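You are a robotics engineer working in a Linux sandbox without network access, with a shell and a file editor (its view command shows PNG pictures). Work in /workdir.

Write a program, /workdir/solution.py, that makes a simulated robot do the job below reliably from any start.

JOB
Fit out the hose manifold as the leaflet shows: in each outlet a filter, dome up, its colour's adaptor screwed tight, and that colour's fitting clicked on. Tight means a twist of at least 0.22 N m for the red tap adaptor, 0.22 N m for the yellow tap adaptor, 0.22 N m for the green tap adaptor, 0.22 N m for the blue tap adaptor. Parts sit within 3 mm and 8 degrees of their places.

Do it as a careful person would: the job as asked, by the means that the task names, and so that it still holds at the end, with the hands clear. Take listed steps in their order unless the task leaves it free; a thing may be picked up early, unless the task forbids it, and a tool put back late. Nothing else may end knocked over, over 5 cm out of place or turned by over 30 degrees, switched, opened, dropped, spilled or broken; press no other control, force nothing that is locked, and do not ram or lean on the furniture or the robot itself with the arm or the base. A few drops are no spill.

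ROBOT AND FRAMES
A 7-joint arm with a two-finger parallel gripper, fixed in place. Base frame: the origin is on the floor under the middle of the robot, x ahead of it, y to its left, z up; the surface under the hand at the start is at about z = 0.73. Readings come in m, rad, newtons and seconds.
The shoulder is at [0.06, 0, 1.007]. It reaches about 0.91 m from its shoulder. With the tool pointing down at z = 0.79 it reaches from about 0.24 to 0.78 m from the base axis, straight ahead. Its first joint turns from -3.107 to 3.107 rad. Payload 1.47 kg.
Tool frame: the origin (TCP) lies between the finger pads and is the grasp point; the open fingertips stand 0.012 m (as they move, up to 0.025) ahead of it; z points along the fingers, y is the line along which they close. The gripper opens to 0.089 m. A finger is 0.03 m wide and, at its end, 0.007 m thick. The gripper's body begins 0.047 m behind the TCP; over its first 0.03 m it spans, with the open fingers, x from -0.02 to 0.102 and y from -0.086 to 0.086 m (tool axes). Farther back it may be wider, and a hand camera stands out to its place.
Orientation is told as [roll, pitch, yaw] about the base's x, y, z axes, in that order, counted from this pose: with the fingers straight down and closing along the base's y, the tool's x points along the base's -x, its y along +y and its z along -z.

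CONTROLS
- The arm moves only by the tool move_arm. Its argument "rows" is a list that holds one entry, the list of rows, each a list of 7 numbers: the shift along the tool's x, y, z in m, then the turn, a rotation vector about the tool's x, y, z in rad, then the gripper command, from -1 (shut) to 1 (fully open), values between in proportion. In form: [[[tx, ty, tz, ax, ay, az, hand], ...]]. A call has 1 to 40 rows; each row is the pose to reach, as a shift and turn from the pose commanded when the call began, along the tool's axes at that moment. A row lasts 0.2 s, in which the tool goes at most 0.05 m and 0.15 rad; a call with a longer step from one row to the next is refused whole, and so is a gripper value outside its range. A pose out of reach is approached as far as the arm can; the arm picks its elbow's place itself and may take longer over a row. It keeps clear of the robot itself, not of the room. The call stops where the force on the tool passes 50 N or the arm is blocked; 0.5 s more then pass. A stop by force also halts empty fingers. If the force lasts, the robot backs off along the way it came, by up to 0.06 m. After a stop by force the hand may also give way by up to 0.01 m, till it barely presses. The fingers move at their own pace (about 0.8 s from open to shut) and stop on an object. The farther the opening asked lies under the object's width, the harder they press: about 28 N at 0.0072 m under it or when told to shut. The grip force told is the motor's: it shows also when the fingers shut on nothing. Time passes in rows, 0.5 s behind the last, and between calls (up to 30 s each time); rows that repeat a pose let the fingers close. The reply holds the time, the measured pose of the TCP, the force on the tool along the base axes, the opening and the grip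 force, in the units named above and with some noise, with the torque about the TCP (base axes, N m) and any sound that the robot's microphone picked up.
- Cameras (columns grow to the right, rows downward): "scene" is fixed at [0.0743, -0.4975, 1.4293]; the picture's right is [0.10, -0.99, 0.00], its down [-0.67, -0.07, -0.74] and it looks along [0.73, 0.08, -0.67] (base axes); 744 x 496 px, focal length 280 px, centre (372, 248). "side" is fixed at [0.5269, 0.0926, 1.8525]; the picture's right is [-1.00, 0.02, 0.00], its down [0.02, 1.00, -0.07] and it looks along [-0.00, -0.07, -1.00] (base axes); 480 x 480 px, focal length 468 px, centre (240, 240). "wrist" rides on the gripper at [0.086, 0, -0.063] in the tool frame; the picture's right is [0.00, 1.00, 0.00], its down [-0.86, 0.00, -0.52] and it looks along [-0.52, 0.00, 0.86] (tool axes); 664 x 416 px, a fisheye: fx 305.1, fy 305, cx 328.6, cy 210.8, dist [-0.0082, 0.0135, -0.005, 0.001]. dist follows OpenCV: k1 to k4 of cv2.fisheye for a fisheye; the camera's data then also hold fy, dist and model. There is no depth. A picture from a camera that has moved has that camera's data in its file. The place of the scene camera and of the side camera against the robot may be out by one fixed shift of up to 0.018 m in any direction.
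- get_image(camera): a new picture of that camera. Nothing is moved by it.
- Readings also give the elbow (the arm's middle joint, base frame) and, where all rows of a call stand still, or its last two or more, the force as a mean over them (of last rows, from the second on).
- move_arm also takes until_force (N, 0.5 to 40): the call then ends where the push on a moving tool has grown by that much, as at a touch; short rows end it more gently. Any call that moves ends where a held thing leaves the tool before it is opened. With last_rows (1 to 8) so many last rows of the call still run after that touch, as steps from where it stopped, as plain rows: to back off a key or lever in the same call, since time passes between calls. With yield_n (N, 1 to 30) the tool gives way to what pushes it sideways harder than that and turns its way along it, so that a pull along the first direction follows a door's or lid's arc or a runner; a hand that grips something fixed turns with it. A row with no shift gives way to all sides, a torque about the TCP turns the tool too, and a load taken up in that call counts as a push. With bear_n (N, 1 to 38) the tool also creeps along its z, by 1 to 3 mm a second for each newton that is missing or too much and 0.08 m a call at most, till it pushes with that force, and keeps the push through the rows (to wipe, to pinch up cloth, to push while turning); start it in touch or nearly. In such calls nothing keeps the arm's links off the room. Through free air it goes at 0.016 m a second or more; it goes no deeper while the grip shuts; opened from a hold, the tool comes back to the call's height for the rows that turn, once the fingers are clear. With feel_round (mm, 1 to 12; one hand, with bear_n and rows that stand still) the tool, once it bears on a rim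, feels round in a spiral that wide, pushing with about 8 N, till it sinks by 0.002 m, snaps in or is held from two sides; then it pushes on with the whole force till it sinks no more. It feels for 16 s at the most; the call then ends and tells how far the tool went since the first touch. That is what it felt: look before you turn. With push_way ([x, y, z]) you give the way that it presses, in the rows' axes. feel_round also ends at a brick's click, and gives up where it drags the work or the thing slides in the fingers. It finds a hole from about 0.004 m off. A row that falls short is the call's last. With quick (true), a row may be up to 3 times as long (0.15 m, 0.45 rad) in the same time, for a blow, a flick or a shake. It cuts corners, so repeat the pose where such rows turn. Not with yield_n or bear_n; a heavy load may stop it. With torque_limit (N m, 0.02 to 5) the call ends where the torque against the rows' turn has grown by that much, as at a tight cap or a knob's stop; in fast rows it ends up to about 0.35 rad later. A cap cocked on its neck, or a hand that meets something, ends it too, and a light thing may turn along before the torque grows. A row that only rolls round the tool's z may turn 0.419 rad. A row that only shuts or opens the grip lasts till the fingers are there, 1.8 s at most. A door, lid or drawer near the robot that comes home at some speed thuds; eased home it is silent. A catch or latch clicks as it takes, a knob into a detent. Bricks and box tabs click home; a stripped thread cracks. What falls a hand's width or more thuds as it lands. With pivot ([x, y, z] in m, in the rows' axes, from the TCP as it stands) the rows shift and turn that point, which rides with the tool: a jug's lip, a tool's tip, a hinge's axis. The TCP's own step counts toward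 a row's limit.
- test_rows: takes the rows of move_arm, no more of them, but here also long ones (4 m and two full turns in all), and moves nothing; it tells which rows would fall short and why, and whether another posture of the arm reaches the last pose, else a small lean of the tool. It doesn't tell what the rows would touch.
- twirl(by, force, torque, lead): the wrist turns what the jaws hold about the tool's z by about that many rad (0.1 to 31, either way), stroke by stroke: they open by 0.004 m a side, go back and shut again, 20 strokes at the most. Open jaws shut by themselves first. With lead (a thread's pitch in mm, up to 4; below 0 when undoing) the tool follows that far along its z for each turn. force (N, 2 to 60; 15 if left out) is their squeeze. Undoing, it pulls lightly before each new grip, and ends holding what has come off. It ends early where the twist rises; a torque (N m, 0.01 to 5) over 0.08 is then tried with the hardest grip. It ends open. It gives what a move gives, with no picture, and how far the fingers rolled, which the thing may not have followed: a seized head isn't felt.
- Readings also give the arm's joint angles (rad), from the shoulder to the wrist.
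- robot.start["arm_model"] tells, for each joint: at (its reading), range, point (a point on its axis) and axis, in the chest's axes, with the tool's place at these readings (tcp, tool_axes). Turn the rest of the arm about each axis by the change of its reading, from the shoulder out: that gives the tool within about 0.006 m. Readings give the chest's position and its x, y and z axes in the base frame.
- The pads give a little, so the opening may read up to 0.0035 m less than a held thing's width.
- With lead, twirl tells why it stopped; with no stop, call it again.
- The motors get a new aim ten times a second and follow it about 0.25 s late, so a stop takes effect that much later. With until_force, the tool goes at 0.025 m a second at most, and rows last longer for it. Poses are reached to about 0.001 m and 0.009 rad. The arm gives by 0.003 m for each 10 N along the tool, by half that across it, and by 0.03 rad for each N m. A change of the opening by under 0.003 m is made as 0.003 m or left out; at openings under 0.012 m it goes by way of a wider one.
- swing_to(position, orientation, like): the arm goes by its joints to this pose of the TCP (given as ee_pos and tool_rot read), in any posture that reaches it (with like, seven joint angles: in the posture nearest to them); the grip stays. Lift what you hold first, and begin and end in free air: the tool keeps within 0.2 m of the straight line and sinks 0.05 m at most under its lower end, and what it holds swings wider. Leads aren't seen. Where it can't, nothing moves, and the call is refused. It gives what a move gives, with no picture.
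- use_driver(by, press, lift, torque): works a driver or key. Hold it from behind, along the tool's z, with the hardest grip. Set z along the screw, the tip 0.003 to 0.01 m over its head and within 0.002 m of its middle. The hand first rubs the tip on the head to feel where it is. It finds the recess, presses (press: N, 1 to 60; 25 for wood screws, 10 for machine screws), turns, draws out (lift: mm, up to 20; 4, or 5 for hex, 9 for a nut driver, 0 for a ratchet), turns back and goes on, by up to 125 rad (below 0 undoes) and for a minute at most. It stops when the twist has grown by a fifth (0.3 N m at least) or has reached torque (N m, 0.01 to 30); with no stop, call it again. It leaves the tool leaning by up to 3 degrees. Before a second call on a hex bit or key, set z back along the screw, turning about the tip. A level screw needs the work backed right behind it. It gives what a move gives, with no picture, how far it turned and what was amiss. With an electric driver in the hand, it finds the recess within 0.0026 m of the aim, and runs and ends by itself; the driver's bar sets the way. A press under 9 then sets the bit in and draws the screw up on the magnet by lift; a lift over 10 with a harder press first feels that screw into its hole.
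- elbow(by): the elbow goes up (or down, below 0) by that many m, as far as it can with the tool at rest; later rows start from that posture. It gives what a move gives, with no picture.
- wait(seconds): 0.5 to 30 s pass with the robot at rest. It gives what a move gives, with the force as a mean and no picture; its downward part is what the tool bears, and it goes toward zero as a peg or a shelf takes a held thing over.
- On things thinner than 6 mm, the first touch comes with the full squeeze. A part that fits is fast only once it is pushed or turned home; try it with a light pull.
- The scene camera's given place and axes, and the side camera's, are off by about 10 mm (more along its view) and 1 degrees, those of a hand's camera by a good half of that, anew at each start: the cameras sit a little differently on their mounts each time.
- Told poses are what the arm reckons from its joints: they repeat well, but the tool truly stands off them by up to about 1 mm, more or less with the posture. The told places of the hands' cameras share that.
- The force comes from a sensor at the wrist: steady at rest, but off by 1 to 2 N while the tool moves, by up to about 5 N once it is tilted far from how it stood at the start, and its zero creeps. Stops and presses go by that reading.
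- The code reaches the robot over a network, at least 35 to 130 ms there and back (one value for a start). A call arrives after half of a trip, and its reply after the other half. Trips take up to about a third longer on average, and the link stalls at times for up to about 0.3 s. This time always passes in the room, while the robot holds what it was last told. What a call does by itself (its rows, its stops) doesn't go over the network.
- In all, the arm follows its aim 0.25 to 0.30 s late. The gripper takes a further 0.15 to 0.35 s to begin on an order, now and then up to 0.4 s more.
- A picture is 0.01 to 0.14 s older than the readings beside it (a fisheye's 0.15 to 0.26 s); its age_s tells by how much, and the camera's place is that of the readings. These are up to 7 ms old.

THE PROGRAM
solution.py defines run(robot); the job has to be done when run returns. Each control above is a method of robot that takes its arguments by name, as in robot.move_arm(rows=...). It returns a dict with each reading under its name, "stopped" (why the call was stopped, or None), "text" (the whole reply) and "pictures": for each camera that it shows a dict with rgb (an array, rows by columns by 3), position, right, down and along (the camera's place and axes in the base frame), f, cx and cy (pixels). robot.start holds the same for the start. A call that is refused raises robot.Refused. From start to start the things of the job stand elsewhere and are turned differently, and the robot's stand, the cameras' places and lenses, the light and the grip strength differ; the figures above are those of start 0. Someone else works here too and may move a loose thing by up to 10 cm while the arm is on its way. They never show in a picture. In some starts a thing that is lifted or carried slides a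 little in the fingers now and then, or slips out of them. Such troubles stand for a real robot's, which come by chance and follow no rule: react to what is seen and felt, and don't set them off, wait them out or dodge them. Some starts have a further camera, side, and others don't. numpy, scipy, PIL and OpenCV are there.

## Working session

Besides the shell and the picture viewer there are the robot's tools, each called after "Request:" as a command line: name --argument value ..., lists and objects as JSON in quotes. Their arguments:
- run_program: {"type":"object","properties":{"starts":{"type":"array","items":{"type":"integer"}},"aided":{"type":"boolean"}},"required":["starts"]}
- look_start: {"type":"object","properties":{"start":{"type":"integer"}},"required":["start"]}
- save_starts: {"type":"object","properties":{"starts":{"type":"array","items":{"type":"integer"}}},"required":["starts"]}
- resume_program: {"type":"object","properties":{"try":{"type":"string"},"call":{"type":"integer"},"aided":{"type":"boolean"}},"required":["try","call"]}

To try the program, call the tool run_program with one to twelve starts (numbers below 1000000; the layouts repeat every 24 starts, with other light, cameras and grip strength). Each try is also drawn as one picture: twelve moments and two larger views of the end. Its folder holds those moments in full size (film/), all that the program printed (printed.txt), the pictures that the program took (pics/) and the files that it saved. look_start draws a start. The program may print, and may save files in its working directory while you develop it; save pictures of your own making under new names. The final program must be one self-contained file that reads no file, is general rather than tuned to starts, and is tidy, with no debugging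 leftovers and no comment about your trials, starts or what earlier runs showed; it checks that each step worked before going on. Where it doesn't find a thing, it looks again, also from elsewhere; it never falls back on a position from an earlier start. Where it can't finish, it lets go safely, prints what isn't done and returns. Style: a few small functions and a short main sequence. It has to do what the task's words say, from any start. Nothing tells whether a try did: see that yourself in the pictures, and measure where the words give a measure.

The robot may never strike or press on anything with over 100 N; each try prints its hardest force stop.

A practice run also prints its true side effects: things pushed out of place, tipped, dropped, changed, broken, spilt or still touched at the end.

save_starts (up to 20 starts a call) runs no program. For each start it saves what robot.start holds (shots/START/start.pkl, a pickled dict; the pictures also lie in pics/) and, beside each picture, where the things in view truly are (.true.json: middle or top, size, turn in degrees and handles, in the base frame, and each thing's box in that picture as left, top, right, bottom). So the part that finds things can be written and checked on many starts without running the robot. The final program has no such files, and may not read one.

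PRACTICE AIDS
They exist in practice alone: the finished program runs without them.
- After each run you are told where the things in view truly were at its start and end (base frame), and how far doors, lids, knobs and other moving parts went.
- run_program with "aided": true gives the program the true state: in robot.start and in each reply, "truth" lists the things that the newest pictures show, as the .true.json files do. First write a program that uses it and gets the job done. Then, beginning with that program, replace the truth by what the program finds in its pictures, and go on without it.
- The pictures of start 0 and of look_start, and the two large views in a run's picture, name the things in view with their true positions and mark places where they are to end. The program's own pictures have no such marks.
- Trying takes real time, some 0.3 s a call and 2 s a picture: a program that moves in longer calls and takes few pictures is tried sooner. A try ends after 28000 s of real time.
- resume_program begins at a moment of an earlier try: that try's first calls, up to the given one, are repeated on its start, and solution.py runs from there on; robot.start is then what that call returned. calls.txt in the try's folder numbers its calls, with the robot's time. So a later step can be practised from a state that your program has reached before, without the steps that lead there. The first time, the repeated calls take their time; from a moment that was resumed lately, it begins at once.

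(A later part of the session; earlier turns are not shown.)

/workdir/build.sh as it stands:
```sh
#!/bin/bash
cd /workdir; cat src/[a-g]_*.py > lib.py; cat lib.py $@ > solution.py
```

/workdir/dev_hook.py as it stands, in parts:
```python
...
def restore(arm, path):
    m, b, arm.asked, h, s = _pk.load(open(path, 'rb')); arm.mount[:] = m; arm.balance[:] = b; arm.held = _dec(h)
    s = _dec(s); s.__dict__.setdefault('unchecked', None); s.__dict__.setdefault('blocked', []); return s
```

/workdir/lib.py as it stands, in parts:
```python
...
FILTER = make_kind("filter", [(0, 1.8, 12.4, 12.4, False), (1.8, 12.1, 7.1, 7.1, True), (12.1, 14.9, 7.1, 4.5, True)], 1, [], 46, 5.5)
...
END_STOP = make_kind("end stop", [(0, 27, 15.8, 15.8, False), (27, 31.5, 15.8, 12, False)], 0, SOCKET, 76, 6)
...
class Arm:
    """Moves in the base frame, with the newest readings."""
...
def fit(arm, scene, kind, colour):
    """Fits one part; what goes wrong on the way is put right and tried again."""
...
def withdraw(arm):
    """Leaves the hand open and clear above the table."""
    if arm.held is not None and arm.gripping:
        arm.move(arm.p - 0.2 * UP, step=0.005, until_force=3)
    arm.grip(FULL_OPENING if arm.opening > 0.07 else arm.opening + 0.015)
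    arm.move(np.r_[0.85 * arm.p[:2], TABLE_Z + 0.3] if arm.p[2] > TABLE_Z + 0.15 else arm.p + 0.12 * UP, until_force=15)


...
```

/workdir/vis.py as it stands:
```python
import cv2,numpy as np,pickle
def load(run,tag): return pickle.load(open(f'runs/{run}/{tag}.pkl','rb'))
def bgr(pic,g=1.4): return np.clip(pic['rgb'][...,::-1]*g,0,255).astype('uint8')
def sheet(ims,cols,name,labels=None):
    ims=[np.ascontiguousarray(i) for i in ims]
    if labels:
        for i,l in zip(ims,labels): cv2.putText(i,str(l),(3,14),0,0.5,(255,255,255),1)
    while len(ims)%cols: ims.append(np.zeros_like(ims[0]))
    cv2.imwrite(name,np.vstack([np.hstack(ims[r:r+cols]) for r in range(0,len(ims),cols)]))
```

```bash
cd /workdir; cat src/e_job.py
```

```text
# ---------------------------------------------------------------- getting about and looking

def travel(arm, scene, goal):
    """Swings to the posture by the lowest way that keeps clear of everything."""
    for height in (0, 0.03, 0.06, 0.1, 0.15, 0.22):
        stops = np.array([arm.q, goal])
        if height:
            p, R = arm.model.forward(stops)[:2]
            raised = arm.model.solve(p + height * (UP - 0.4 * unit(p * [1, 1, 0])), R, near=stops)[0]
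            stops = np.vstack([stops[0], raised, stops[1]])
        q = np.vstack([np.linspace(a, b, 40) for a, b in zip(stops, stops[1:])])
        room = scene.hand_room(*arm.model.forward(q)[:2], arm.opening, held=arm.held, headroom=0.04)
        room = np.minimum(room, scene.clearance(*arm.model.arm_spheres(q)))
        if room.min() > min(0.015, room[0], room[-1]) - 0.002:
            for stop in stops[1:]:
                expect_free(arm.swing(stop))
            return
    raise Trouble("no free way there")


def expect_free(stopped):
    if stopped:
        raise Trouble(f"a move was stopped: {stopped}")


def views_of(arm, scene, place, distance, stances, count, apart=0.0):
    """Pictures of the place from the first few stances (heading, lean, roll) that are free and differ enough."""
    R = np.array([tool_axes(*stance) for stance in stances])
    sights = R @ CAMERA_SIGHT
    p = place - distance * sights - R @ CAMERA_AT
    q, usable = arm.model.solve(p, R)
    usable &= scene.hand_room(p, R, FULL_OPENING, held=arm.held, headroom=0.04) > 0.008
    usable &= scene.clearance(*arm.model.arm_spheres(q)) > 0.008
    views = []
    while usable.any() and len(views) < count:
        k = usable.argmax()
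        if arm.held is None and arm.asked < FULL_OPENING:
            arm.grip(FULL_OPENING)
        travel(arm, scene, q[k])
        views.append(arm.look())
        usable &= angle_between(sights, sights[k]) >= apart
        usable[k] = False
    return views


def first_sight(arm):
    """The scene as it looks from high over the table, before the camera is calibrated."""
    views = []
    for heading, x, y in ((-0.5, 0.52, -0.05), (0.5, 0.52, 0.15), (0.3, 0.4, 0.25), (-0.3, 0.4, -0.1), (0, 0.42, 0.05)):
        R = tool_axes(heading, 0.6 if x > 0.5 else 0.35)
        expect_free(arm.swing(arm.model.solve([x, y, 1.17] - R @ CAMERA_AT, R)[0][0]))
        views.append(arm.look())
        board = find_board(views, TABLE_Z + BOARD_SIZE[2]) if len(views) > 1 else None
        if board is not None:
            balance_colours(views, board)
            manifold = find_manifold(views, board.p[2])
            if manifold is not None:
                return Scene(board, manifold, far_side(board), board.p[1] + np.array([-0.55, 0.55])), views
    raise Trouble("the board and the manifold were not found")


def calibrate(arm, scene):
    """Finds the camera's true mount from pictures of the manifold taken from all round."""
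    ring = [(0, 0.4, 0), (0, 0, 0), (1.57, 0.2, 0.2), (2.4, 0.45, 0.2), (3.14, 0.6, 0), (-2.4, 0.45, -0.2), (-1.57, 0.2, -0.2)]
    sightings = []
    for turn, distance in ((0.0, 0.22), (0.5, 0.25), (-0.5, 0.28)):
        stances = np.array(ring) + [bearing(-scene.manifold.R[:, 1]) + turn, 0, 0]
        views = views_of(arm, scene, scene.manifold.world([0, -0.015, 0.04]), distance, stances, len(ring))
        sightings += [(view, seen) for view in views for seen in [sight_manifold(scene.manifold, view)] if seen]
        if len(sightings) >= 5:
            manifold, misfit = solve_mount(sightings, scene.board.p[2])
            if misfit < 0.6:
                scene.manifold = manifold
                return
            sightings = []
    raise Trouble("the hand camera could not be calibrated")


def sweep(arm, scene, shift=0.0):
    """Pictures of the whole board and the table round it."""
    views = []
    for dx, dy, lean in [(0.03, dy, 0.62) for dy in (-0.33, -0.11, 0.11, 0.33)] + [(-0.15, dy, 0.45) for dy in (0.28, 0, -0.28)]:
        stances = [(shift * 4 + turn, lean, 0) for turn in (0, 0.4, -0.4)]
        views += views_of(arm, scene, scene.board.p + [dx, dy + shift, 0], 0.35, stances, 1)
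    return views


def set_up(arm):
    scene, first_views = first_sight(arm)
    calibrate(arm, scene)
    views = sweep(arm, scene)
    scene.board = find_board(first_views + views, scene.board.p[2]) or scene.board
    balance_colours(views, scene.board)
    scene.leaflet, scene.ends = find_leaflet(views, scene.board), find_table_ends(first_views + views, scene.board)
    scene.parts = find_parts(scene, views)
    return scene


def inspect(arm, scene, part):
    """Looks closely at the part and corrects the scene; gives what is really there, or None."""
    stances = [(bearing(part.p) + turn, lean, roll) for turn in (0, 0.6, -0.6, 1.3, -1.3)
               for lean, roll in ((0.5, 0.28), (0.5, -0.28), (0.15, 0), (0.8, 0.25), (0.8, -0.25), (0.5, 0))]
    views = views_of(arm, scene, part.p, 0.19, stances, 2, 0.4) or views_of(arm, scene, part.p, 0.28, stances, 2, 0.4)
    scene.parts.remove(part)
    if not views:
        return None
    score, seen = recognise(scene, views, part.colour, part.p, 14)
    if score < 0.5:
        log('nothing', part, part.p, round(score, 2), views[0].index)
        return None
    log('inspect', seen, round(score, 2), seen.p, seen.axis, views[0].index)
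    scene.parts = [seen] + [other for other in scene.parts if np.linalg.norm(other.p - seen.p) > 0.02]
    return seen


def steepest(views, place):
    """The two pictures that show the place most nearly from above."""
    around = place + circle(0.03, 0.0, 6)[0]
    return sorted(views, key=lambda view: -view.shows(around, 0.006).mean() * unit(view.eye.p - place)[2])[:2]


def find_parts(scene, views):
    """All loose parts that the pictures show, the clearest first."""
    xs, ys = np.arange(0.24, 0.98, 0.003), np.arange(scene.ends[0] + 0.04, scene.ends[1] - 0.04, 0.003)
    spots = colour_spots(views, xs, ys, scene.board.p[2] + 0.008, [scene.manifold, scene.leaflet])
    found = [recognise(scene, steepest(views, place), colour, place, 5) for colour, place in spots]
    parts = []
    for score, part in sorted(found, key=lambda item: -item[0]):
        if score > 0.35 and all(np.linalg.norm(part.p - other.p) > 0.02 for other in parts):
            parts.append(part)
    return parts


def locate(arm, scene, kind, colour):
    """A loose part of that kind, freshly seen from close by; the table is searched again if need be."""
    for shift in (None, 0.0, 0.08, -0.08):
        if shift is not None:
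            scene.parts = find_parts(scene, sweep(arm, scene, shift))
        for part in sorted(scene.parts, key=lambda part: (part.kind is not kind, np.linalg.norm(part.p[:2]))):
            if part.colour == colour and part in scene.parts:
                seen = inspect(arm, scene, part)
                if seen is not None and seen.kind is kind:
                    return seen
    raise Trouble(f"the {Part(kind, colour, UP, UP)} was not found")


def track_manifold(scene, views):
    """Corrects the manifold's place by these pictures; tells whether they show it there."""
    old = scene.manifold
    seen = Manifold(old.p, old.R, old.fitted)
    found = refine(seen, views, [0.003, 0.003, 0.0005, 0.002, 0.002, 0.02], reaches=(6, 4, 2, 2)) > 0.5
    scene.manifold = seen if found else old
    return found


def relocate_manifold(arm, scene):
    for distance in (0.3, 0.38):
        stances = [(bearing(scene.manifold.p) + turn, lean, 0) for turn, lean in ((0, 0.5), (1.2, 0.3), (-1.2, 0.3), (0, 0.2))]
        views = views_of(arm, scene, scene.manifold.p, distance, stances, 3)
        guesses = [guess for guess in (scene.manifold, find_manifold(views, scene.board.p[2])) if guess is not None]
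        for shift, guess in product(np.vstack([np.zeros(3), circle(0.008, 0, 6)[0]]), guesses):
            seen = Manifold([*(guess.p + shift)[:2], scene.board.p[2]], yawed(bearing(guess.R[:, 0])), scene.manifold.fitted)
            if views and refine(seen, views, [0.005, 0.005, 0.002, 0.01, 0.01, 0.03], reaches=(8, 5, 3, 2, 2)) > 0.52:
                scene.manifold = seen
                return
    raise Trouble("the manifold was not found again")


# ---------------------------------------------------------------- handling

def lower(arm, p, R, slow=0.007):
    """Lines up over the pose and goes down till something is touched; tells how far above the pose that was."""
    expect_free(arm.move(np.r_[p[:2], arm.p[2]], R, step=0.012))
    if not arm.move(p + slow * UP, step=0.005, until_force=5):
        arm.move(p - 0.006 * UP, step=0.001, until_force=3)
    return arm.p[2] - p[2]


def squeeze(arm, width):
    """Grips a thing that wide, a small one more lightly."""
    arm.grip(width - (0.0057 if width < 0.028 else 0.012))
    return arm.gripping


def close_on(arm, width):
    if not squeeze(arm, width) or abs(arm.opening - width + 0.0005) > max(0.0035, 0.1 * width):
        raise Trouble(f"the fingers stopped at {arm.opening:.4f} instead of {width:.4f}")


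def pick(arm, scene, part, grasp):
    travel(arm, scene, grasp.q)
    arm.grip(grasp.opening)
    view, seen = arm.look(), part.at(part.p, part.axis)
    share = refine(seen, [view], [0.002, 0.002, 1e-6, 1e-3, 1e-3, 0.03], reaches=(5, 3, 2))
    log('pick', part, (seen.p - part.p) * 1000, round(share, 2), round(likeness(seen, [view], [scene.manifold]), 2), view.index)
    if share < 0.47 or likeness(seen, [view], [scene.manifold]) < 0.25:
        raise Trouble(f"the {part} has moved")
    p = grasp.p + seen.p - part.p
    expect_free(arm.move(p + 0.04 * grasp.way, grasp.R))
    if arm.move(p, grasp.R, step=0.005, until_force=6):
        scene.blocked.append(grasp)
        raise Trouble(f"the hand met something on its way down to the {part}")
    close_on(arm, grasp.width)
    held = seen.seen_from(arm.tool)
    arm.held = held.at(held.p * [1, 0, 1], held.axis * [1, 0, 1]) if abs(held.axis[1]) < 0.7 else held
    scene.parts.remove(part)
    expect_free(arm.move(arm.p + HOVER * grasp.way, step=0.015))


def sight_held(arm, view):
    """Corrects where the held part sits in the fingers; tells whether it has slid or turned in them."""
    if not arm.gripping:
        raise Trouble(f"the {arm.held} was lost")
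    if arm.held.kind is FILTER:
        return False
    expected, pinch = arm.held.carried_by(view.tool), view.tool.R[:, 1]
    axes = np.c_[unit(np.cross(pinch, UP)), pinch, unit(UP - pinch * pinch[2])]
    pivot = expected.foot + expected.axis * np.mean(expected.kind.grip[:2])

    def rated(part, play):
        share = refine(part, [view], [0.005 * play, 0.001, 0.002, 0.01, play, 0.01], axes, reaches=(7, 4, 2, 2))
        return share + likeness(part, [view], []), part

    score, part = rated(expected.at(expected.p, expected.axis), 0.005)
    trials = [expected.at(pivot + rot(turn * pinch) @ (expected.p - pivot) - slide * UP, rot(turn * pinch) @ expected.axis)
              for slide, turn in grid([0, 0.004, 0.008], np.linspace(-0.75, 0.75, 7))]
    other_score, other = max((rated(trial, 0.2) for trial in trials), key=lambda result: result[0])
    log('held', arm.held, arm.held.p, arm.held.axis, *[f'| {s:.2f} {(x.seen_from(view.tool).p - arm.held.p) * 1000} {angle_between(x.axis, expected.axis):.2f}' for s, x in ((score, part), (other_score, other))], view.index)
    across = np.linalg.norm(np.cross(other.p - part.p, unit(part.p - view.eye.p)))
    if other_score > score + 0.12 and (across > 0.0015 or angle_between(other.axis, part.axis) > 0.1):
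        part = other
    arm.held = part.seen_from(view.tool)
    return np.linalg.norm(part.p - expected.p) > 0.002 or angle_between(part.axis, expected.axis) > 0.08


def let_go(arm, opening):
    arm.grip(opening)
    arm.held = None
    expect_free(arm.move(arm.p + HOVER * UP, step=0.015))


def put_down(arm, scene, landing):
    travel(arm, scene, landing.q)
    sight_held(arm, arm.look())
    opening = arm.opening + 0.021
    R = turn_onto(landing.R @ arm.held.axis, landing.part.axis) @ landing.R
    p = landing.part.p - R @ arm.held.p
    if scene.hand_room(p, R, opening) < -0.003:
        R, p = landing.R, landing.part.p - landing.R @ arm.held.p
    log('put', lower(arm, p, R))
    scene.parts.insert(0, arm.held.carried_by(arm.tool))
    let_go(arm, opening)


def relay(arm, scene, part):
    """Moves the part to a free spot, upright if that can be done in one go; or else a neighbour that hems it in."""
    near = [other for other in scene.parts if np.linalg.norm(other.p - part.p) < 0.12]
    for other in sorted(near, key=lambda other: np.linalg.norm(other.p - part.p)):
        seen = other if other is part else other in scene.parts and inspect(arm, scene, other)
        plan = seen and plan_move(scene, arm.model, seen)
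        if plan:
            grasp, landing = plan
            log('relay', seen, seen.p, seen.axis, 'tool z', grasp.R[:, 2], '->', landing.part.p, landing.part.axis, landing.R[:, 2])
            pick(arm, scene, seen, grasp)
            return put_down(arm, scene, landing)
    scene.blocked = []
    raise Trouble(f"no way to take the {part}")


def fetch(arm, scene, kind, colour):
    """Takes up a part of that kind from straight above."""
    for _ in range(6):
        part = locate(arm, scene, kind, colour)
        grasp = top_grasp(scene, arm.model, part)
        if grasp is not None:
            return pick(arm, scene, part, grasp)
        relay(arm, scene, part)
    raise Trouble(f"the {part} would not stand up")


def slide_manifold(arm, scene, target):
    manifold = scene.manifold
    along = bearing(manifold.R[:, 0])
    turn = rotvec(target.R @ yawed(along).T)[2]
    heading = min((along, along + np.pi), key=lambda h: -np.cos(h + turn / 2 - bearing(manifold.p)))
    R, middle = tool_axes(heading), UP * (0.024 + fingertip(BAR_WIDTH))
    arm.grip(BAR_WIDTH + 0.025)
    travel(arm, scene, arm.model.solve(manifold.world(middle) + HOVER * UP, R)[0][0])
    if not track_manifold(scene, [arm.look()]):
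        raise Trouble("the manifold has moved")
    expect_free(arm.move(scene.manifold.world(middle), R, step=0.005, until_force=8))
    close_on(arm, BAR_WIDTH)
    stopped = arm.move(target.world(middle), yawed(turn) @ R, step=0.006, turn=0.04)
    scene.manifold = Manifold(arm.p - middle, yawed(rotvec(arm.R @ R.T)[2] + along), manifold.fitted)
    let_go(arm, BAR_WIDTH + 0.025)
    expect_free(stopped)
    relocate_manifold(arm, scene)


def steady_manifold(arm, scene):
    """Slides the manifold wholly onto the board, where pressing on it won't tip it."""
    for _ in range(6):
        target, in_the_way = plan_slide(scene)
        if target is None:
            return
        log('slide', scene.manifold.p, bearing(scene.manifold.R[:, 0]), target.p, bearing(target.R[:, 0]), [str(p) for p in in_the_way])
        if in_the_way:
            scene.reserved = [target]
            part = inspect(arm, scene, in_the_way[0])
            if part is not None:
                relay(arm, scene, part)
            scene.reserved = []
        else:
            slide_manifold(arm, scene, target)
    raise Trouble("the manifold would not go onto the board")


def recover(arm, scene):
    """Empties and frees the hand after a step went wrong."""
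    scene.reserved = []
    clear = np.r_[arm.p[:2], max(arm.p[2], scene.board.p[2] + 0.15)]
    if arm.held is None or not arm.gripping or arm.move(clear, step=0.005, until_force=10):
        arm.held = None
        arm.grip(min(FULL_OPENING, arm.opening + 0.012))
        arm.move(clear, step=0.005, until_force=10)
    else:
        sight_held(arm, arm.look())
        put_down(arm, scene, plan_landing(scene, arm.model, arm.held, arm.tool, arm.opening))
    relocate_manifold(arm, scene)
```

```bash
cd /workdir; cat src/f_fit.py
```

```text
# ---------------------------------------------------------------- fitting

THREAD_PITCH_MM = 1.8
TWIST, FINAL_TWIST = 0.3, 0.45
PUSH = 36.0


def stance_over(arm, scene, colour, p):
    """The hand's axes and posture for working at p on that outlet, with the manifold across the picture."""
    manifold, turns = scene.manifold, np.radians(np.arange(-180, 180, 15))
    R = tool_axes(bearing(-manifold.R[:, 1]) + turns)
    q, cost = workable(scene, arm.model, np.tile(p + 0.012 * UP, (len(R), 1)), R, UP, 0.055, rise=0.03)
    best = np.argmin(cost + 0.6 * np.abs(np.sin(turns)) - 0.1 * np.cos(turns))
    if not np.isfinite(cost[best]):
        raise Trouble(f"no room to work on the {colour} outlet")
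    return R[best], q[best]


def next_probe(offsets, heights):
    """Where to try next: first all round, then where the heights felt so far funnel down to."""
    if len(offsets) < 5:
        return np.vstack([np.zeros(3), circle(0.001, 0, 4)[0]])[len(offsets)]
    places = grid(np.linspace(-0.003, 0.003, 31), np.linspace(-0.003, 0.003, 31), [0])
    apart = np.linalg.norm(places[:, None] - offsets, axis=2)
    felt = np.maximum(heights, np.median(heights) - 0.0015)
    misfit = np.std(felt - 0.8 * apart, 1) + 0.05 * np.linalg.norm(places, axis=1)
    return places[np.argmin(misfit + (apart.min(1) < 0.00035))]


def place_in_outlet(arm, scene, colour, slack):
    """Lowers the held part into its outlet, trying round about till it stops less than `slack` short of home."""
    home = scene.manifold.home(arm.held.kind, colour)
    R, q = stance_over(arm, scene, colour, home.carried_by(scene.manifold).p + UP * arm.held.p[2])
    travel(arm, scene, q)
    view = arm.look()
    if sight_held(arm, view):
        raise Trouble(f"the {arm.held} has shifted in the fingers")
    if not track_manifold(scene, [view]):
        raise Trouble("the manifold has moved")
    p = home.carried_by(scene.manifold).p - R @ arm.held.p
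    clear = scene.manifold.top(OUTLET_X[colour]) - home.kind.home + 0.003
    offsets, heights = [], []
    for _ in range(14):
        offsets.append(next_probe(offsets, heights))
        heights.append(lower(arm, p + R @ offsets[-1], R, clear))
        log('short', home.kind.name, (offsets[-1] * 1000).round(1), round(heights[-1] * 1000, 1))
        if heights[-1] < slack:
            scene.unchecked = home
            return
        expect_free(arm.move(np.r_[arm.aim.p[:2], p[2] + clear]))
    raise Trouble(f"the {arm.held} would not go into its place")


def check_seat(arm, scene, colour):
    """Looks whether the part last put in sits at its place."""
    home = scene.unchecked
    place = home.carried_by(scene.manifold).p
    stances = [(bearing(-scene.manifold.R[:, 1]) + turn, lean, 0) for lean in (0.35, 0.0) for turn in (0, np.pi, 0.8, -0.8)]
    stances.sort(key=lambda stance: np.cos(stance[0] - bearing(place)) < -0.6)
    views = views_of(arm, scene, place, 0.19, stances, 2, 0.3)
    track_manifold(scene, views)
    seen = home.carried_by(scene.manifold)
    share = refine(seen, views, [0.001] * 3 + [0.02] * 3, reaches=(3, 2, 2), screens=[scene.manifold])
    seen = seen.seen_from(scene.manifold)
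    log('seat', seen, (seen.p - home.p) * 1000, seen.axis, round(share, 2), views[0].index)
    if share < (0.58 if home.kind is FILTER else 0.45) or np.linalg.norm(seen.p - home.p) > 0.003 or seen.axis[2] < 0.99:
        raise Trouble(f"the {seen} is not at its place")


def drop_filter(arm, scene, colour):
    place_in_outlet(arm, scene, colour, slack=0.009)
    let_go(arm, 0.034)


def twirl(arm, way, torque):
    """Turns the adaptor in or out till the twirl stops of itself; tells why it did, and how far it went."""
    turned, stopped = 0.0, None
    while not stopped and turned < 30:
        reply = arm.call("twirl", by=18 * way, force=20, torque=torque, lead=THREAD_PITCH_MM * way)
        turned, stopped = turned + abs(reply["fingers rolled"]), reply["stopped"]
        log('twirl', turned, stopped)
    return str(stopped), turned


def screw_adaptor(arm, scene, colour):
    place_in_outlet(arm, scene, colour, slack=0.008)
    arm.held = None
    stopped, turned = twirl(arm, 1, TWIST)
    if "torque asked" not in stopped or turned < 10:
        raise Trouble("the adaptor did not get tight on its seat")
    log('final', arm.call("twirl", by=0.4, force=20, torque=FINAL_TWIST, lead=THREAD_PITCH_MM)['fingers rolled'], arm.reply['stopped'], arm.heard)
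    let_go(arm, 0.056)


def press(arm):
    """Pushes straight down, harder and harder, till there is a snap; then eases off."""
    arm.heard, steps, force = "", [], np.zeros(3)
    while not arm.heard and force[2] < PUSH and len(steps) < 14:
        steps.append(np.r_[np.r_[0.0003 * force[:2], -0.003] @ arm.R, 0, 0, 0])
        expect_free(arm.rows([steps[-1]] * 3))
        force = np.array(arm.reply["mean force"])
        log('press', force, arm.heard)
    arm.rows(-np.cumsum(steps[::-1], 0))


def holds_fast(arm):
    """Whether the gripped part resists a light pull."""
    height = arm.p[2]
    arm.rows([[0, 0, -0.003, 0, 0, 0]] * 4)
    pull, given = -arm.reply["mean force"][2], arm.p[2] - height
    log('pull', pull, given)
    arm.rows([[0, 0, 0.003, 0, 0, 0]] * 2)
    return pull > 2 and given < 0.0015


def click_fitting(arm, scene, colour):
    kind = arm.held.kind
    place_in_outlet(arm, scene, colour, slack=0.005)
    grip, R, foot = arm.p, arm.aim.R, arm.held.carried_by(arm.tool).foot
    shoulder, opening = (0.031, 0.0185) if kind is REDUCER else (kind.length, 0.01)
    top = foot + UP * (shoulder + fingertip(opening))
    for _ in range(3):
        let_go(arm, grip_width(kind) + 0.02)
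        arm.grip(opening)
        log('top', lower(arm, top, R))
        press(arm)
        expect_free(arm.move(grip + HOVER * UP, R, step=0.015))
        arm.grip(grip_width(kind) + 0.02)
        expect_free(arm.move(grip, R, step=0.005, until_force=6))
        close_on(arm, grip_width(kind))
        if holds_fast(arm):
            return let_go(arm, grip_width(kind) + 0.02)
    raise Trouble(f"the {kind.name} would not click on")


def take_out(arm, scene, colour):
    """Takes whatever looks wrong in the outlet back to the table; tells if it feels right after all."""
    part = scene.unchecked.carried_by(scene.manifold)
    kind, width = part.kind, grip_width(part.kind)
    p = part.foot + UP * (max(kind.tips, RIM_Z + 0.001 - kind.home) + fingertip(width))
    R, q = stance_over(arm, scene, colour, p)
    arm.grip(0.004 if kind is FILTER else width + 0.02)
    travel(arm, scene, q)
    if kind is FILTER:
        dome = lower(arm, part.foot + UP * (kind.length + fingertip(0.004)), R)
        log('dome', dome)
        expect_free(arm.move(arm.p + 0.03 * UP))
        if abs(dome) < 0.0015:
            return True
        arm.grip(width + 0.02)
    lower(arm, p + 0.006 * UP * (kind is not FILTER), R)
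    if squeeze(arm, width):
        if kind is ADAPTOR:
            twirl(arm, -1, 1.5 * FINAL_TWIST)
        elif kind is not FILTER and holds_fast(arm):
            let_go(arm, width + 0.02)
            return True
        arm.held = part.at([0, 0, fingertip(width) + kind.tips - kind.length / 2], -UP)
    scene.unchecked = None
    recover(arm, scene)
    return False


def fit(arm, scene, kind, colour):
    """Fits one part; what goes wrong on the way is put right and tried again."""
    insert = drop_filter if kind is FILTER else screw_adaptor if kind is ADAPTOR else click_fitting
    home = scene.manifold.home(kind, colour)
    for attempt in range(10):
        try:
            if attempt:
                over_outlet = np.linalg.norm((scene.manifold.world(home.p) - arm.p)[:2]) < 0.03
                if over_outlet and arm.held is not None and not arm.gripping:
                    scene.unchecked = home
                recover(arm, scene)
            if scene.unchecked is None or not take_out(arm, scene, colour):
                steady_manifold(arm, scene)
                fetch(arm, scene, kind, home.colour)
                insert(arm, scene, colour)
                check_seat(arm, scene, colour)
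            scene.manifold.fitted.append(scene.unchecked)
            scene.unchecked = None
            return
        except Trouble as trouble:
            print(f"{colour} outlet, {kind.name}: {trouble}")
            log('TROUBLE', trouble)
    raise Trouble("it was tried ten times")


def withdraw(arm):
    """Leaves the hand open and clear above the table."""
    if arm.held is not None and arm.gripping:
        arm.move(arm.p - 0.2 * UP, step=0.005, until_force=3)
    arm.grip(FULL_OPENING if arm.opening > 0.07 else arm.opening + 0.015)
    arm.move(np.r_[0.85 * arm.p[:2], TABLE_Z + 0.3] if arm.p[2] > TABLE_Z + 0.15 else arm.p + 0.12 * UP, until_force=15)


def run(robot):
    arm = Arm(robot)
    to_do = [(kind or FITTING[colour], colour) for kind in (FILTER, ADAPTOR, None) for colour in COLOURS]
    try:
        scene = set_up(arm)
        while to_do:
            checkpoint(str(12 - len(to_do)), arm, scene)
            fit(arm, scene, *to_do[0])
            to_do.pop(0)
        print("All four outlets are fitted out.")
    except Trouble as trouble:
        print(f"Stopped, as {trouble}. Not done:", ", ".join(f"{kind.name} ({colour} outlet)" for kind, colour in to_do))
    withdraw(arm)
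```

```bash
cd /workdir; cat exp9.py; cat dev.py; cat lg.sh; cat ed.py; ls runs | tail -20; grep -n CHECKPOINT runs/023_start*/log.txt | head -60
```

```text
_place = place_in_outlet
_dropped = set()
_rng = None
def place_in_outlet(arm, scene, colour, slack):
    global _rng
    _rng = _rng or np.random.default_rng(int(abs(scene.board.p[1]) * 1e5))
    key = (arm.held.kind.name, colour)
    if key not in _dropped:
        _dropped.add(key)
        if _rng.random() < 0.75:
            home = scene.manifold.home(arm.held.kind, colour)
            R, q = stance_over(arm, scene, colour, home.carried_by(scene.manifold).p + UP * arm.held.p[2])
            travel(arm, scene, q)
            r = _rng.choice([0, 0, 0.005, 0.012, 0.025, 0.035]); a = _rng.uniform(0, 6.28)
            off = r * np.array([np.cos(a), np.sin(a), 0])
            if r: arm.move(arm.p + scene.manifold.R @ off + 0.03 * UP * (r > 0.01), until_force=5)
            asked = arm.asked
            arm.grip(arm.opening + 0.012); arm.grip(asked)
            log('DROP', key, off * 1000, arm.heard, _count[0]); print('DROP', key, (off * 1000).round())
            raise Trouble('dropped')
    return _place(arm, scene, colour, slack)

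_fit = fit
def fit(arm, scene, kind, colour):
    global range
    try: _fit(arm, scene, kind, colour)
    except Trouble as t:
        print('GAVE UP', kind.name, colour); log('GAVE UP', kind.name, colour)
        recover(arm, scene)
from lib import *
import pickle,glob,json,time,re
from vis import sheet
np.set_printoptions(precision=4, suppress=True, linewidth=160)
def load_views(run,mount=None,only=None):
    out=[]; bal=np.ones(3,'float32')
    for f in sorted(glob.glob(f'runs/{run}/view*.pkl')):
        if only is not None and int(f[-7:-4]) not in only: continue
        d=pickle.load(open(f,'rb')); p,R=d['told']
        pic=dict(position=p,right=R[:,0],down=R[:,1],along=R[:,2],f=d['focal'][0],fy=d['focal'][1],cx=d['centre'][0]+.5,cy=d['centre'][1]+.5,dist=d['bend'][:4][::-1],rgb=cv2.imdecode(d['jpg'],1))
        v=View(pic,d['mount'] if mount is None else mount,d.get('balance',bal),Body(*d['tool']),d['opening']); v.d=d; out.append(v)
    return out
def truth(s):
    th={}
    for f in glob.glob(f'shots/{s}/pics/*.true.json'):
        for t in json.load(open(f))['things']: th[(t['name'],tuple(t['centre']))]=t
    return list(th.values())
def draw(v,bodies=(),k=2,g=1.4,crop=None):
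    im=cv2.resize(np.clip(v.rgb[...,::-1]*float(g),0,255).astype('uint8'),None,fx=k,fy=k,interpolation=cv2.INTER_CUBIC)
    for b in bodies:
        P=b.world(b.outline(b.local(v.eye.p))[0]); P=P[v.shows(P)]
        for u in v.project(P): cv2.circle(im,tuple(np.round((u+.5)*k-.5).astype(int)),1 if k>1.6 else 0,(255,0,255),-1)
    if crop is not None:
        c=(v.project(crop[0])+.5)*k; im=cv2.getRectSubPix(im,(crop[1],crop[1]),(float(c[0]),float(c[1])))
    return im
_KINDS = {k.name: k for k in (FILTER, ADAPTOR, COUPLER, REDUCER, END_STOP)}
def dec(e):
    if e[0] == 'kind': return _KINDS[e[1]]
    if e[0] == 'list': return [dec(x) for x in e[1]]
    if e[0] == 'raw': return e[1]
    o = object.__new__(globals()[e[1]]); o.__dict__.update({k: dec(v) for k, v in e[2].items()}); return o
def cp(run,name):
    s=dec(pickle.load(open(f'runs/{run}/cp_{name}.pkl','rb'))[4]); s.__dict__.setdefault('blocked',[]); s.parts=[p for p in s.parts if p is not None]; return s
def model(s): return Kinematics(pickle.load(open(f'shots/{s}/start.pkl','rb')))
#!/bin/bash
grep -vE "^[0-9]+ (move_arm|swing_to|twirl)" runs/$1/log.txt | cut -c1-${2:-170}
def sub(f,a,b,n=1):
    s=open(f).read(); assert a in s,(f,a); open(f,'w').write(s.replace(a,b) if n==0 else s.replace(a,b,n))
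def between(f,a,b,new):
    s=open(f).read(); i=s.index(a); j=s.index(b,i) if b else len(s); open(f,'w').write(s[:i]+new+s[j:])
def add(f,new): open(f,'a').write(new)
A,B,C,D,E,F='src/a_shapes.py','src/b_arm.py','src/c_vision.py','src/d_plan.py','src/e_job.py','src/f_fit.py'
017_start0
018_start0
019_start0
020_start0
020_start2
020_start3
020_start5
021_start0
022_start11
022_start12
022_start13
022_start14
022_start20
022_start4
022_start6
022_start8
023_start10
023_start15
023_start7
023_start9
runs/023_start10/log.txt:15:CHECKPOINT 0 call 42
runs/023_start10/log.txt:77:CHECKPOINT 1 call 124
runs/023_start10/log.txt:139:CHECKPOINT 2 call 206
runs/023_start10/log.txt:184:CHECKPOINT 3 call 295
runs/023_start10/log.txt:222:CHECKPOINT 4 call 363
runs/023_start10/log.txt:419:CHECKPOINT 5 call 755
runs/023_start10/log.txt:580:CHECKPOINT 6 call 962
runs/023_start10/log.txt:742:CHECKPOINT 7 call 1170
runs/023_start10/log.txt:840:CHECKPOINT 8 call 1288
runs/023_start15/log.txt:15:CHECKPOINT 0 call 42
runs/023_start15/log.txt:125:CHECKPOINT 1 call 196
runs/023_start15/log.txt:163:CHECKPOINT 2 call 264
runs/023_start15/log.txt:201:CHECKPOINT 3 call 332
runs/023_start15/log.txt:239:CHECKPOINT 4 call 400
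runs/023_start15/log.txt:332:CHECKPOINT 5 call 505
runs/023_start15/log.txt:459:CHECKPOINT 6 call 701
runs/023_start15/log.txt:638:CHECKPOINT 7 call 1071
runs/023_start15/log.txt:873:CHECKPOINT 8 call 1395
runs/023_start15/log.txt:993:CHECKPOINT 9 call 1542
runs/023_start15/log.txt:1643:CHECKPOINT 10 call 2094
runs/023_start15/log.txt:1956:CHECKPOINT 11 call 2569
runs/023_start7/log.txt:17:CHECKPOINT 0 call 48
runs/023_start7/log.txt:42:CHECKPOINT 1 call 83
runs/023_start7/log.txt:64:CHECKPOINT 2 call 112
runs/023_start7/log.txt:130:CHECKPOINT 3 call 200
runs/023_start7/log.txt:343:CHECKPOINT 4 call 688
runs/023_start7/log.txt:418:CHECKPOINT 5 call 772
runs/023_start7/log.txt:539:CHECKPOINT 6 call 933
runs/023_start7/log.txt:715:CHECKPOINT 7 call 1264
runs/023_start7/log.txt:819:CHECKPOINT 8 call 1405
runs/023_start7/log.txt:965:CHECKPOINT 9 call 1568
runs/023_start7/log.txt:1040:CHECKPOINT 10 call 1645
runs/023_start7/log.txt:1116:CHECKPOINT 11 call 1771
runs/023_start9/log.txt:17:CHECKPOINT 0 call 48
runs/023_start9/log.txt:51:CHECKPOINT 1 call 96
runs/023_start9/log.txt:73:CHECKPOINT 2 call 125
runs/023_start9/log.txt:140:CHECKPOINT 3 call 215
runs/023_start9/log.txt:208:CHECKPOINT 4 call 306
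runs/023_start9/log.txt:378:CHECKPOINT 5 call 662
runs/023_start9/log.txt:525:CHECKPOINT 6 call 852
runs/023_start9/log.txt:576:CHECKPOINT 7 call 909
runs/023_start9/log.txt:675:CHECKPOINT 8 call 1028
runs/023_start9/log.txt:1175:CHECKPOINT 9 call 1475
runs/023_start9/log.txt:1331:CHECKPOINT 10 call 1790
runs/023_start9/log.txt:1407:CHECKPOINT 11 call 1860
```

```bash
cd /workdir; cat t15.py; cat t16.py; cat exp8.py; for r in 15 10 7; do echo == $r; cat runs/023_start$r/printed.txt | cut -c1-200 | head -40; done
```

```text
from dev import *
run='023_start10'
sc=cp(run,'8')
n=len(glob.glob(f'runs/{run}/view*.pkl'))
vs=load_views(run,only=range(n-6,n)); ims=[]
print([str(p) for p in sc.manifold.fitted])
for k in (0,3):
    seen=find_manifold(vs[k:k+3],sc.board.p[2]); print(seen and seen.p, sc.manifold.p)
    if seen:
        seen.fitted=sc.manifold.fitted; print(refine(seen,vs[k:k+3],[0.005]*3+[0.03]*3), seen.p)
    print([round(manifold_match(sc.manifold,v,v.masks())[0],2) for v in vs[k:k+3]])
    ims+=[draw(v,[seen or sc.manifold],k=1,g=1.2) for v in vs[k:k+3]]
sheet(ims,3,'v/a.png')
from dev import *
import lib_old
def conv(o,mod):
    if isinstance(o,Kind): return {k.name:k for k in (mod.FILTER,mod.ADAPTOR,mod.COUPLER,mod.REDUCER,mod.END_STOP)}[o.name]
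    if isinstance(o,list): return [conv(x,mod) for x in o]
    if isinstance(o,(Body,Scene)):
        n=object.__new__(getattr(mod,type(o).__name__)); n.__dict__.update({k:conv(v,mod) for k,v in o.__dict__.items()}); return n
    return o
for s in (12,14):
    sc=cp(f'007_start{s}','seen'); M=model(s); so=conv(sc,lib_old)
    for part,po in zip(sc.parts,so.parts):
        if top_grasp(sc,M,part) is not None: continue
        t=time.time(); r=plan_move(sc,M,part); t1=time.time(); o=lib_old.plan_move(so,M,po)
        print(s,part,'%.1f %.1f'%(t1-t,time.time()-t1), r and o and (np.abs(r[0].p-o[0].p).max().round(4),np.abs(r[0].R-o[0].R).max().round(3),np.abs(r[1].part.p-o[1].part.p).max().round(3)))
def show(sc,M,part):
    sc.parts.append(part); t=time.time(); r=plan_move(sc,M,part); sc.parts.remove(part)
    return 'NONE' if r is None else 'w%.0f z%s -> az %.2f lz %s %.1fs'%(r[0].width*1e3,r[0].R[:,2].round(2),r[1].part.axis[2],r[1].R[2,2].round(2),time.time()-t)
sc=cp('023_start15','1'); M=model(15); sc.parts=[p for p in sc.parts if np.linalg.norm(p.p-[0.66,0.146,0.75])>0.01]
for p in ([0.6598,0.1465,0.7502],[0.39,0.147,0.738],[0.77,-0.15,0.7502]):
  for a in np.arange(0,6.2,1.05): print('filter',p,round(a,1),show(sc,M,Part(FILTER,'black',p,[.87*np.cos(a),.87*np.sin(a),-.49])))

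def run(robot):
    arm = Arm(robot)
    cam = robot.start['pictures']['scene']
    c, r, d, a = (np.array(cam[k]) for k in ('position', 'right', 'down', 'along'))
    print(c, a)
    out = []
    arm.grip(0.044)
    for k, (y, z) in enumerate([(a, r), (a, d), (np.cross(a, d), d), (-a, d), (unit(a + r), d), (unit(a - r), d)]):
        y = unit(y); z = unit(z - y * (z @ y)); R = np.c_[np.cross(y, z), y, z]
        p = c + 0.3 * a + 0.09 * z
        q, ok = arm.model.solve(p, R)
        print(k, ok, p)
        if not ok[0]: continue
        try: print(arm.swing(q[0]))
        except Trouble as t: print(t); continue
        arm.force()
        pic = robot.get_image(camera='scene')['pictures']['scene']
        out.append((pic, arm.p, arm.R, arm.q))
    _pk.dump(out, open('hand.pkl', 'wb'))
== 15
DROP ('filter', 'red') [4. 3. 0.]
red outlet, filter: dropped
red outlet, filter: the red coupler has moved
yellow outlet, filter: no way to take the filter
yellow outlet, filter: no way to take the filter
yellow outlet, filter: no way to take the filter
yellow outlet, filter: no way to take the filter
GAVE UP filter yellow
green outlet, filter: no way to take the filter
green outlet, filter: no way to take the filter
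green outlet, filter: no way to take the filter
green outlet, filter: no way to take the filter
GAVE UP filter green
blue outlet, filter: no way to take the filter
blue outlet, filter: no way to take the filter
blue outlet, filter: no way to take the filter
blue outlet, filter: no way to take the filter
GAVE UP filter blue
DROP ('adaptor', 'yellow') [13. 22.  0.]
yellow outlet, adaptor: dropped
yellow outlet, adaptor: no way to take the yellow adaptor
yellow outlet, adaptor: no way to take the yellow adaptor
yellow outlet, adaptor: no way to take the yellow adaptor
GAVE UP adaptor yellow
DROP ('adaptor', 'green') [-11.  -6.   0.]
green outlet, adaptor: dropped
green outlet, adaptor: the green adaptor was not found
green outlet, adaptor: the green adaptor was not found
green outlet, adaptor: the green adaptor was not found
GAVE UP adaptor green
DROP ('adaptor', 'blue') [-20.  15.   0.]
blue outlet, adaptor: dropped
blue outlet, adaptor: a move was stopped: stopped in row 20: the held thing left the tool; the commanded pose is now the measured one
blue outlet, adaptor: the blue adaptor has shifted in the fingers
blue outlet, adaptor: a move was stopped: the held thing left the tool; the commanded pose is now the measured one
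GAVE UP adaptor blue
red outlet, coupler: a move was stopped: the held thing left the tool; the commanded pose is now the measured one
yellow outlet, reducer: the reducer would not click on
yellow outlet, reducer: the reducer would not click on
yellow outlet, reducer: the reducer would not click on
== 10
DROP ('filter', 'red') [-23.  10.   0.]
red outlet, filter: dropped
DROP ('filter', 'yellow') [-19. -16.   0.]
yellow outlet, filter: dropped
green outlet, filter: no way to take the filter
green outlet, filter: no way to take the filter
green outlet, filter: no way to take the filter
green outlet, filter: no way to take the filter
GAVE UP filter green
blue outlet, filter: no way to take the filter
blue outlet, filter: no way to take the filter
blue outlet, filter: no way to take the filter
blue outlet, filter: no way to take the filter
GAVE UP filter blue
DROP ('adaptor', 'red') [-25.  -4.   0.]
red outlet, adaptor: dropped
red outlet, adaptor: the red adaptor was not found
red outlet, adaptor: the red adaptor was not found
red outlet, adaptor: the red adaptor was not found
GAVE UP adaptor red
DROP ('adaptor', 'yellow') [ -1. -25.   0.]
yellow outlet, adaptor: dropped
DROP ('adaptor', 'green') [ 5. -1.  0.]
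green outlet, adaptor: dropped
DROP ('adaptor', 'blue') [ 0. -0.  0.]
blue outlet, adaptor: dropped
DROP ('coupler', 'red') [ 0. -0.  0.]
red outlet, coupler: dropped
red outlet, coupler: the manifold was not found again
red outlet, coupler: the manifold was not found again
red outlet, coupler: the manifold was not found again
GAVE UP coupler red
Stopped, as the manifold was not found again. Not done: coupler (red outlet), reducer (yellow outlet), end stop (green outlet), coupler (blue outlet)
== 7
DROP ('filter', 'green') [35. -5.  0.]
green outlet, filter: dropped
blue outlet, filter: the filter was not found
blue outlet, filter: the filter was not found
blue outlet, filter: the filter was not found
blue outlet, filter: the filter was not found
GAVE UP filter blue
DROP ('adaptor', 'yellow') [ 5. 25.  0.]
yellow outlet, adaptor: dropped
green outlet, adaptor: a move was stopped: the held thing left the tool; the commanded pose is now the measured one
DROP ('adaptor', 'green') [ 26. -24.   0.]
green outlet, adaptor: dropped
green outlet, adaptor: the green adaptor was not found
green outlet, adaptor: the green adaptor was not found
GAVE UP adaptor green
blue outlet, adaptor: a move was stopped: stopped in row 5: the held thing left the tool; the commanded pose is now the measured one
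DROP ('coupler', 'red') [-0.  0.  0.]
red outlet, coupler: dropped
DROP ('end stop', 'green') [-19.  16.   0.]
green outlet, end stop: dropped
green outlet, end stop: no way to take the green end stop
green outlet, end stop: no way to take the green end stop
green outlet, end stop: no way to take the green end stop
GAVE UP end stop green
DROP ('coupler', 'blue') [ -0. -25.   0.]
blue outlet, coupler: dropped
blue outlet, coupler: the blue coupler is not at its place
All four outlets are fitted out.
```

```bash
cd /workdir; cat > exp10.py <<'EOF'

def run(robot):
    arm = Arm(robot)
    scene = restore(arm, '/workdir/runs/023_start15/cp_1.pkl')
    try:
        fit(arm, scene, FILTER, 'yellow')
    except Trouble as t:
        print('gave up', t)
    withdraw(arm)
EOF
./build.sh dev_hook.py exp10.py; python -c "import solution"; rm -f log.txt; ./lg.sh 023_start15 | sed -n '/CHECKPOINT 0/,/CHECKPOINT 2/p' | head -60
```

```text
CHECKPOINT 0 call 42
inspect filter 0.86 [0.4674 0.0801 0.7508] [ 0.0036 -0.0042  1.    ] 14
pick filter [ 0.4612  0.0543 -0.    ] 0.88 0.65 16
DROP ('filter', 'red') [4.245  2.6419 0.    ]  17
TROUBLE dropped
dome 0.00756291920323604
put 0.0067328298267872455
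inspect filter 0.75 [0.6598 0.1466 0.7504] [-0.2291  0.8432 -0.4864] 25
inspect red coupler 0.88 [0.7222 0.2111 0.7575] [ 0.846   0.5293 -0.0638] 27
relay red coupler [0.7222 0.2111 0.7575] [ 0.846   0.5293 -0.0638] tool z [ 0.1668  0.1043 -0.9805] -> [ 0.6655 -0.027   0.7577] [0. 1. 0.] [ 0.      0.2588 -0.9659]
pick red coupler [-0.0336 -0.0122  0.    ] 0.0 0.0 29
TROUBLE the red coupler has moved
inspect filter 0.76 [0.6599 0.1464 0.75  ] [-0.237   0.8366 -0.4939] 33
nothing red coupler [0.7222 0.2111 0.7575] 0.12 35
inspect filter 0.91 [0.6605 0.2433 0.7494] [ 0. -0.  1.] 37
relay filter [0.6605 0.2433 0.7494] [ 0. -0.  1.] tool z [-0.  0. -1.] -> [0.5855 0.293  0.7494] [0. 0. 1.] [ 0.  0. -1.]
pick filter [ 0.0553 -0.4661 -0.    ] 0.85 0.66 39
put -0.0005007314869204249
inspect filter 0.93 [0.5854 0.2941 0.7494] [ 0. -0.  1.] 41
pick filter [-0.308  -0.3907 -0.    ] 0.85 0.63 43
short filter [0. 0. 0.] 7.0
seat filter [-0.6948 -0.578  -0.2767] [0.0009 0.0008 1.    ] 0.71 45
CHECKPOINT 1 call 196
inspect filter 0.77 [0.6598 0.1465 0.7502] [-0.2485  0.8336 -0.4934] 47
TROUBLE no way to take the filter
inspect filter 0.78 [0.6598 0.1466 0.7502] [-0.2395  0.8373 -0.4915] 52
TROUBLE no way to take the filter
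inspect filter 0.79 [0.6598 0.1465 0.7508] [-0.2536  0.8333 -0.4912] 57
TROUBLE no way to take the filter
inspect filter 0.78 [0.6599 0.1463 0.7502] [-0.2323  0.8382 -0.4934] 62
TROUBLE no way to take the filter
GAVE UP filter yellow
CHECKPOINT 2 call 264
```

Request:
resume_program --try "023_start15" --call 196

```text
start 15: the program ran to its end; ended at 463 s after 56 calls; force stops 0; side effects: none; picture: runs/024_start15/film.png
truly, at the start (base frame, m): hose manifold middle [0.556, 0.053, 0.771], turned -89.0 degrees; filter washer middle [0.715, -0.113, 0.749], turned 132.0 degrees; filter washer middle [0.661, 0.243, 0.749], turned -174.0 degrees; filter washer middle [0.767, -0.044, 0.749], turned 92.0 degrees; filter washer middle [0.467, 0.08, 0.749], turned -35.0 degrees; red tap adaptor middle [0.733, 0.045, 0.76], turned 144.0 degrees; red hose coupler middle [0.723, 0.211, 0.758], turned 99.0 degrees; yellow tap adaptor middle [0.647, 0.343, 0.76], turned -146.0 degrees; yellow drip reducer middle [0.552, -0.194, 0.758], turned -103.0 degrees; green tap adaptor middle [0.741, -0.294, 0.76], turned -177.0 degrees; green end stop middle [0.567, 0.375, 0.758], turned 39.0 degrees; blue tap adaptor middle [0.752, 0.369, 0.76], turned 125.0 degrees; blue hose coupler middle [0.569, -0.25, 0.758], turned -2.0 degrees; hose manifold board middle [0.626, 0.051, 0.736], turned -89.0 degrees
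truly, at the end (base frame, m): hose manifold middle [0.556, 0.053, 0.771], turned -89.0 degrees; filter washer middle [0.715, -0.113, 0.749], turned 132.0 degrees; filter washer middle [0.554, 0.156, 0.795], turned -11.0 degrees; filter washer middle [0.767, -0.044, 0.749], turned 92.0 degrees; filter washer middle [0.555, 0.086, 0.795], turned 101.0 degrees; red tap adaptor middle [0.733, 0.045, 0.76], turned 144.0 degrees; red hose coupler middle [0.717, 0.277, 0.758], turned 43.0 degrees; yellow tap adaptor middle [0.647, 0.343, 0.76], turned -146.0 degrees; yellow drip reducer middle [0.551, -0.194, 0.758], turned -103.0 degrees; green tap adaptor middle [0.741, -0.294, 0.76], turned -177.0 degrees; green end stop middle [0.567, 0.375, 0.758], turned 39.0 degrees; blue tap adaptor middle [0.752, 0.369, 0.76], turned 125.0 degrees; blue hose coupler middle [0.569, -0.25, 0.758], turned -2.0 degrees; hose manifold board middle [0.626, 0.051, 0.736], turned -89.0 degrees
```

```bash
cd /workdir; ./lg.sh 024_start15 200; cat runs/024_start15/printed.txt
```

```text
inspect filter 0.77 [0.6597 0.1464 0.7504] [-0.2353  0.8377 -0.4928] 0
relay filter [0.6597 0.1464 0.7504] [-0.2353  0.8377 -0.4928] tool z [ 0.2202 -0.784  -0.5804] -> [0.6655 0.133  0.7657] [-0.3221  0.5579  0.7648] [-0.2105  0.3645 -0.9071]
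pick filter [ 0.3904  0.0997 -0.    ] 0.65 0.79 2
put -0.000760829048994438
inspect filter 0.94 [0.669  0.1261 0.7494] [ 0. -0.  1.] 4
pick filter [-0.1599 -0.1557 -0.    ] 0.82 0.54 6
short filter [0. 0. 0.] 6.6
seat filter [ 0.0562 -0.218  -0.3664] [0.0013 0.0006 1.    ] 0.69 8
```

```bash
cd /workdir; grep -E "^(205|206|204) " runs/023_start10/log.txt | cut -c1-150; grep -E "^(1769|1770|1771|1768|1767) " runs/023_start7/log.txt | cut -c1-150; ./lg.sh 023_start7 | sed -n '/CHECKPOINT 10/,/CHECKPOINT 11/p'; ./lg.sh 023_start10 | sed -n '/CHECKPOINT 1 /,/CHECKPOINT 3/p'; cat > exp11.py <<'EOF'

def run(robot):
    arm = Arm(robot)
    if robot.start['t'] < 1000:
        scene = restore(arm, '/workdir/runs/023_start10/cp_2.pkl'); jobs = [(FILTER, 'green'), (FILTER, 'blue')]
    else:
        scene = restore(arm, '/workdir/runs/023_start7/cp_11.pkl'); jobs = [(END_STOP, 'green')]
    try:
        for job in jobs: fit(arm, scene, *job)
    except Trouble as t:
        print('gave up', t)
    withdraw(arm)
EOF
./build.sh dev_hook.py exp11.py; python t15.py
```

```text
204 swing_to   t 377.1 [0.5731 0.0487 0.8931] w 0.0889 F [-0.3  0.6  0. ] g 0.0  
1769 swing_to   t 3990.4 [0.5284 0.2562 0.9471] w 0.0885 F [ 0.6 -1.1  0.3] g 0.1  
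CHECKPOINT 10 call 1645
inspect green end stop 1.0 [0.6591 0.258  0.7577] [ 0. -0.  1.] 408
pick green end stop [ 0.0846 -0.2863  0.    ] 0.84 0.98 410
DROP ('end stop', 'green') [-18.8855  16.3811   0.    ] snapthud 411
TROUBLE dropped
inspect green end stop 0.86 [0.8079 0.4133 0.7463] [-0.4098 -0.9114  0.039 ] 424
TROUBLE no way to take the green end stop
inspect green end stop 0.88 [0.808  0.4136 0.7466] [-0.4125 -0.9106  0.0261] 429
TROUBLE no way to take the green end stop
inspect green end stop 0.89 [0.8081 0.4134 0.7464] [-0.4135 -0.9099  0.033 ] 434
TROUBLE no way to take the green end stop
GAVE UP end stop green
CHECKPOINT 11 call 1771
CHECKPOINT 1 call 124
inspect filter 0.93 [ 0.6022 -0.2853  0.7494] [ 0. -0.  1.] 29
pick filter [ 0.3557 -0.1185 -0.    ] 0.82 0.59 31
DROP ('filter', 'yellow') [-19.1527 -16.0678   0.    ]  32
TROUBLE dropped
dome -0.004045355550537533
inspect filter 0.92 [0.6405 0.3812 0.7494] [-0. -0.  1.] 38
pick filter [ 0.732   0.1266 -0.    ] 0.82 0.57 40
short filter [0. 0. 0.] 5.4
seat filter [ 0.4366 -0.7902 -0.294 ] [-0.0011  0.0007  1.    ] 0.62 42
CHECKPOINT 2 call 206
inspect filter 0.84 [0.3935 0.147  0.7367] [-0.2524  0.8242 -0.507 ] 51
TROUBLE no way to take the filter
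inspect filter 0.82 [0.3939 0.1469 0.737 ] [-0.2519  0.8233 -0.5086] 56
TROUBLE no way to take the filter
inspect filter 0.82 [0.3935 0.1468 0.7367] [-0.2375  0.8282 -0.5077] 61
TROUBLE no way to take the filter
inspect filter 0.83 [0.3937 0.1469 0.7374] [-0.2409  0.8282 -0.506 ] 66
TROUBLE no way to take the filter
GAVE UP filter green
CHECKPOINT 3 call 295
['filter', 'filter', 'yellow adaptor', 'green adaptor', 'blue adaptor']
[0.5655 0.0248 0.7451] [0.5571 0.0309 0.7418]
0.24914675767918087 [0.566  0.0247 0.7449]
[np.float32(0.99), np.float32(0.89), np.float32(0.92)]
[0.5663 0.0335 0.7416] [0.5571 0.0309 0.7418]
0.3620885357548241 [0.5652 0.0336 0.7415]
[np.float32(0.97), np.float32(0.92), np.float32(0.92)]
```

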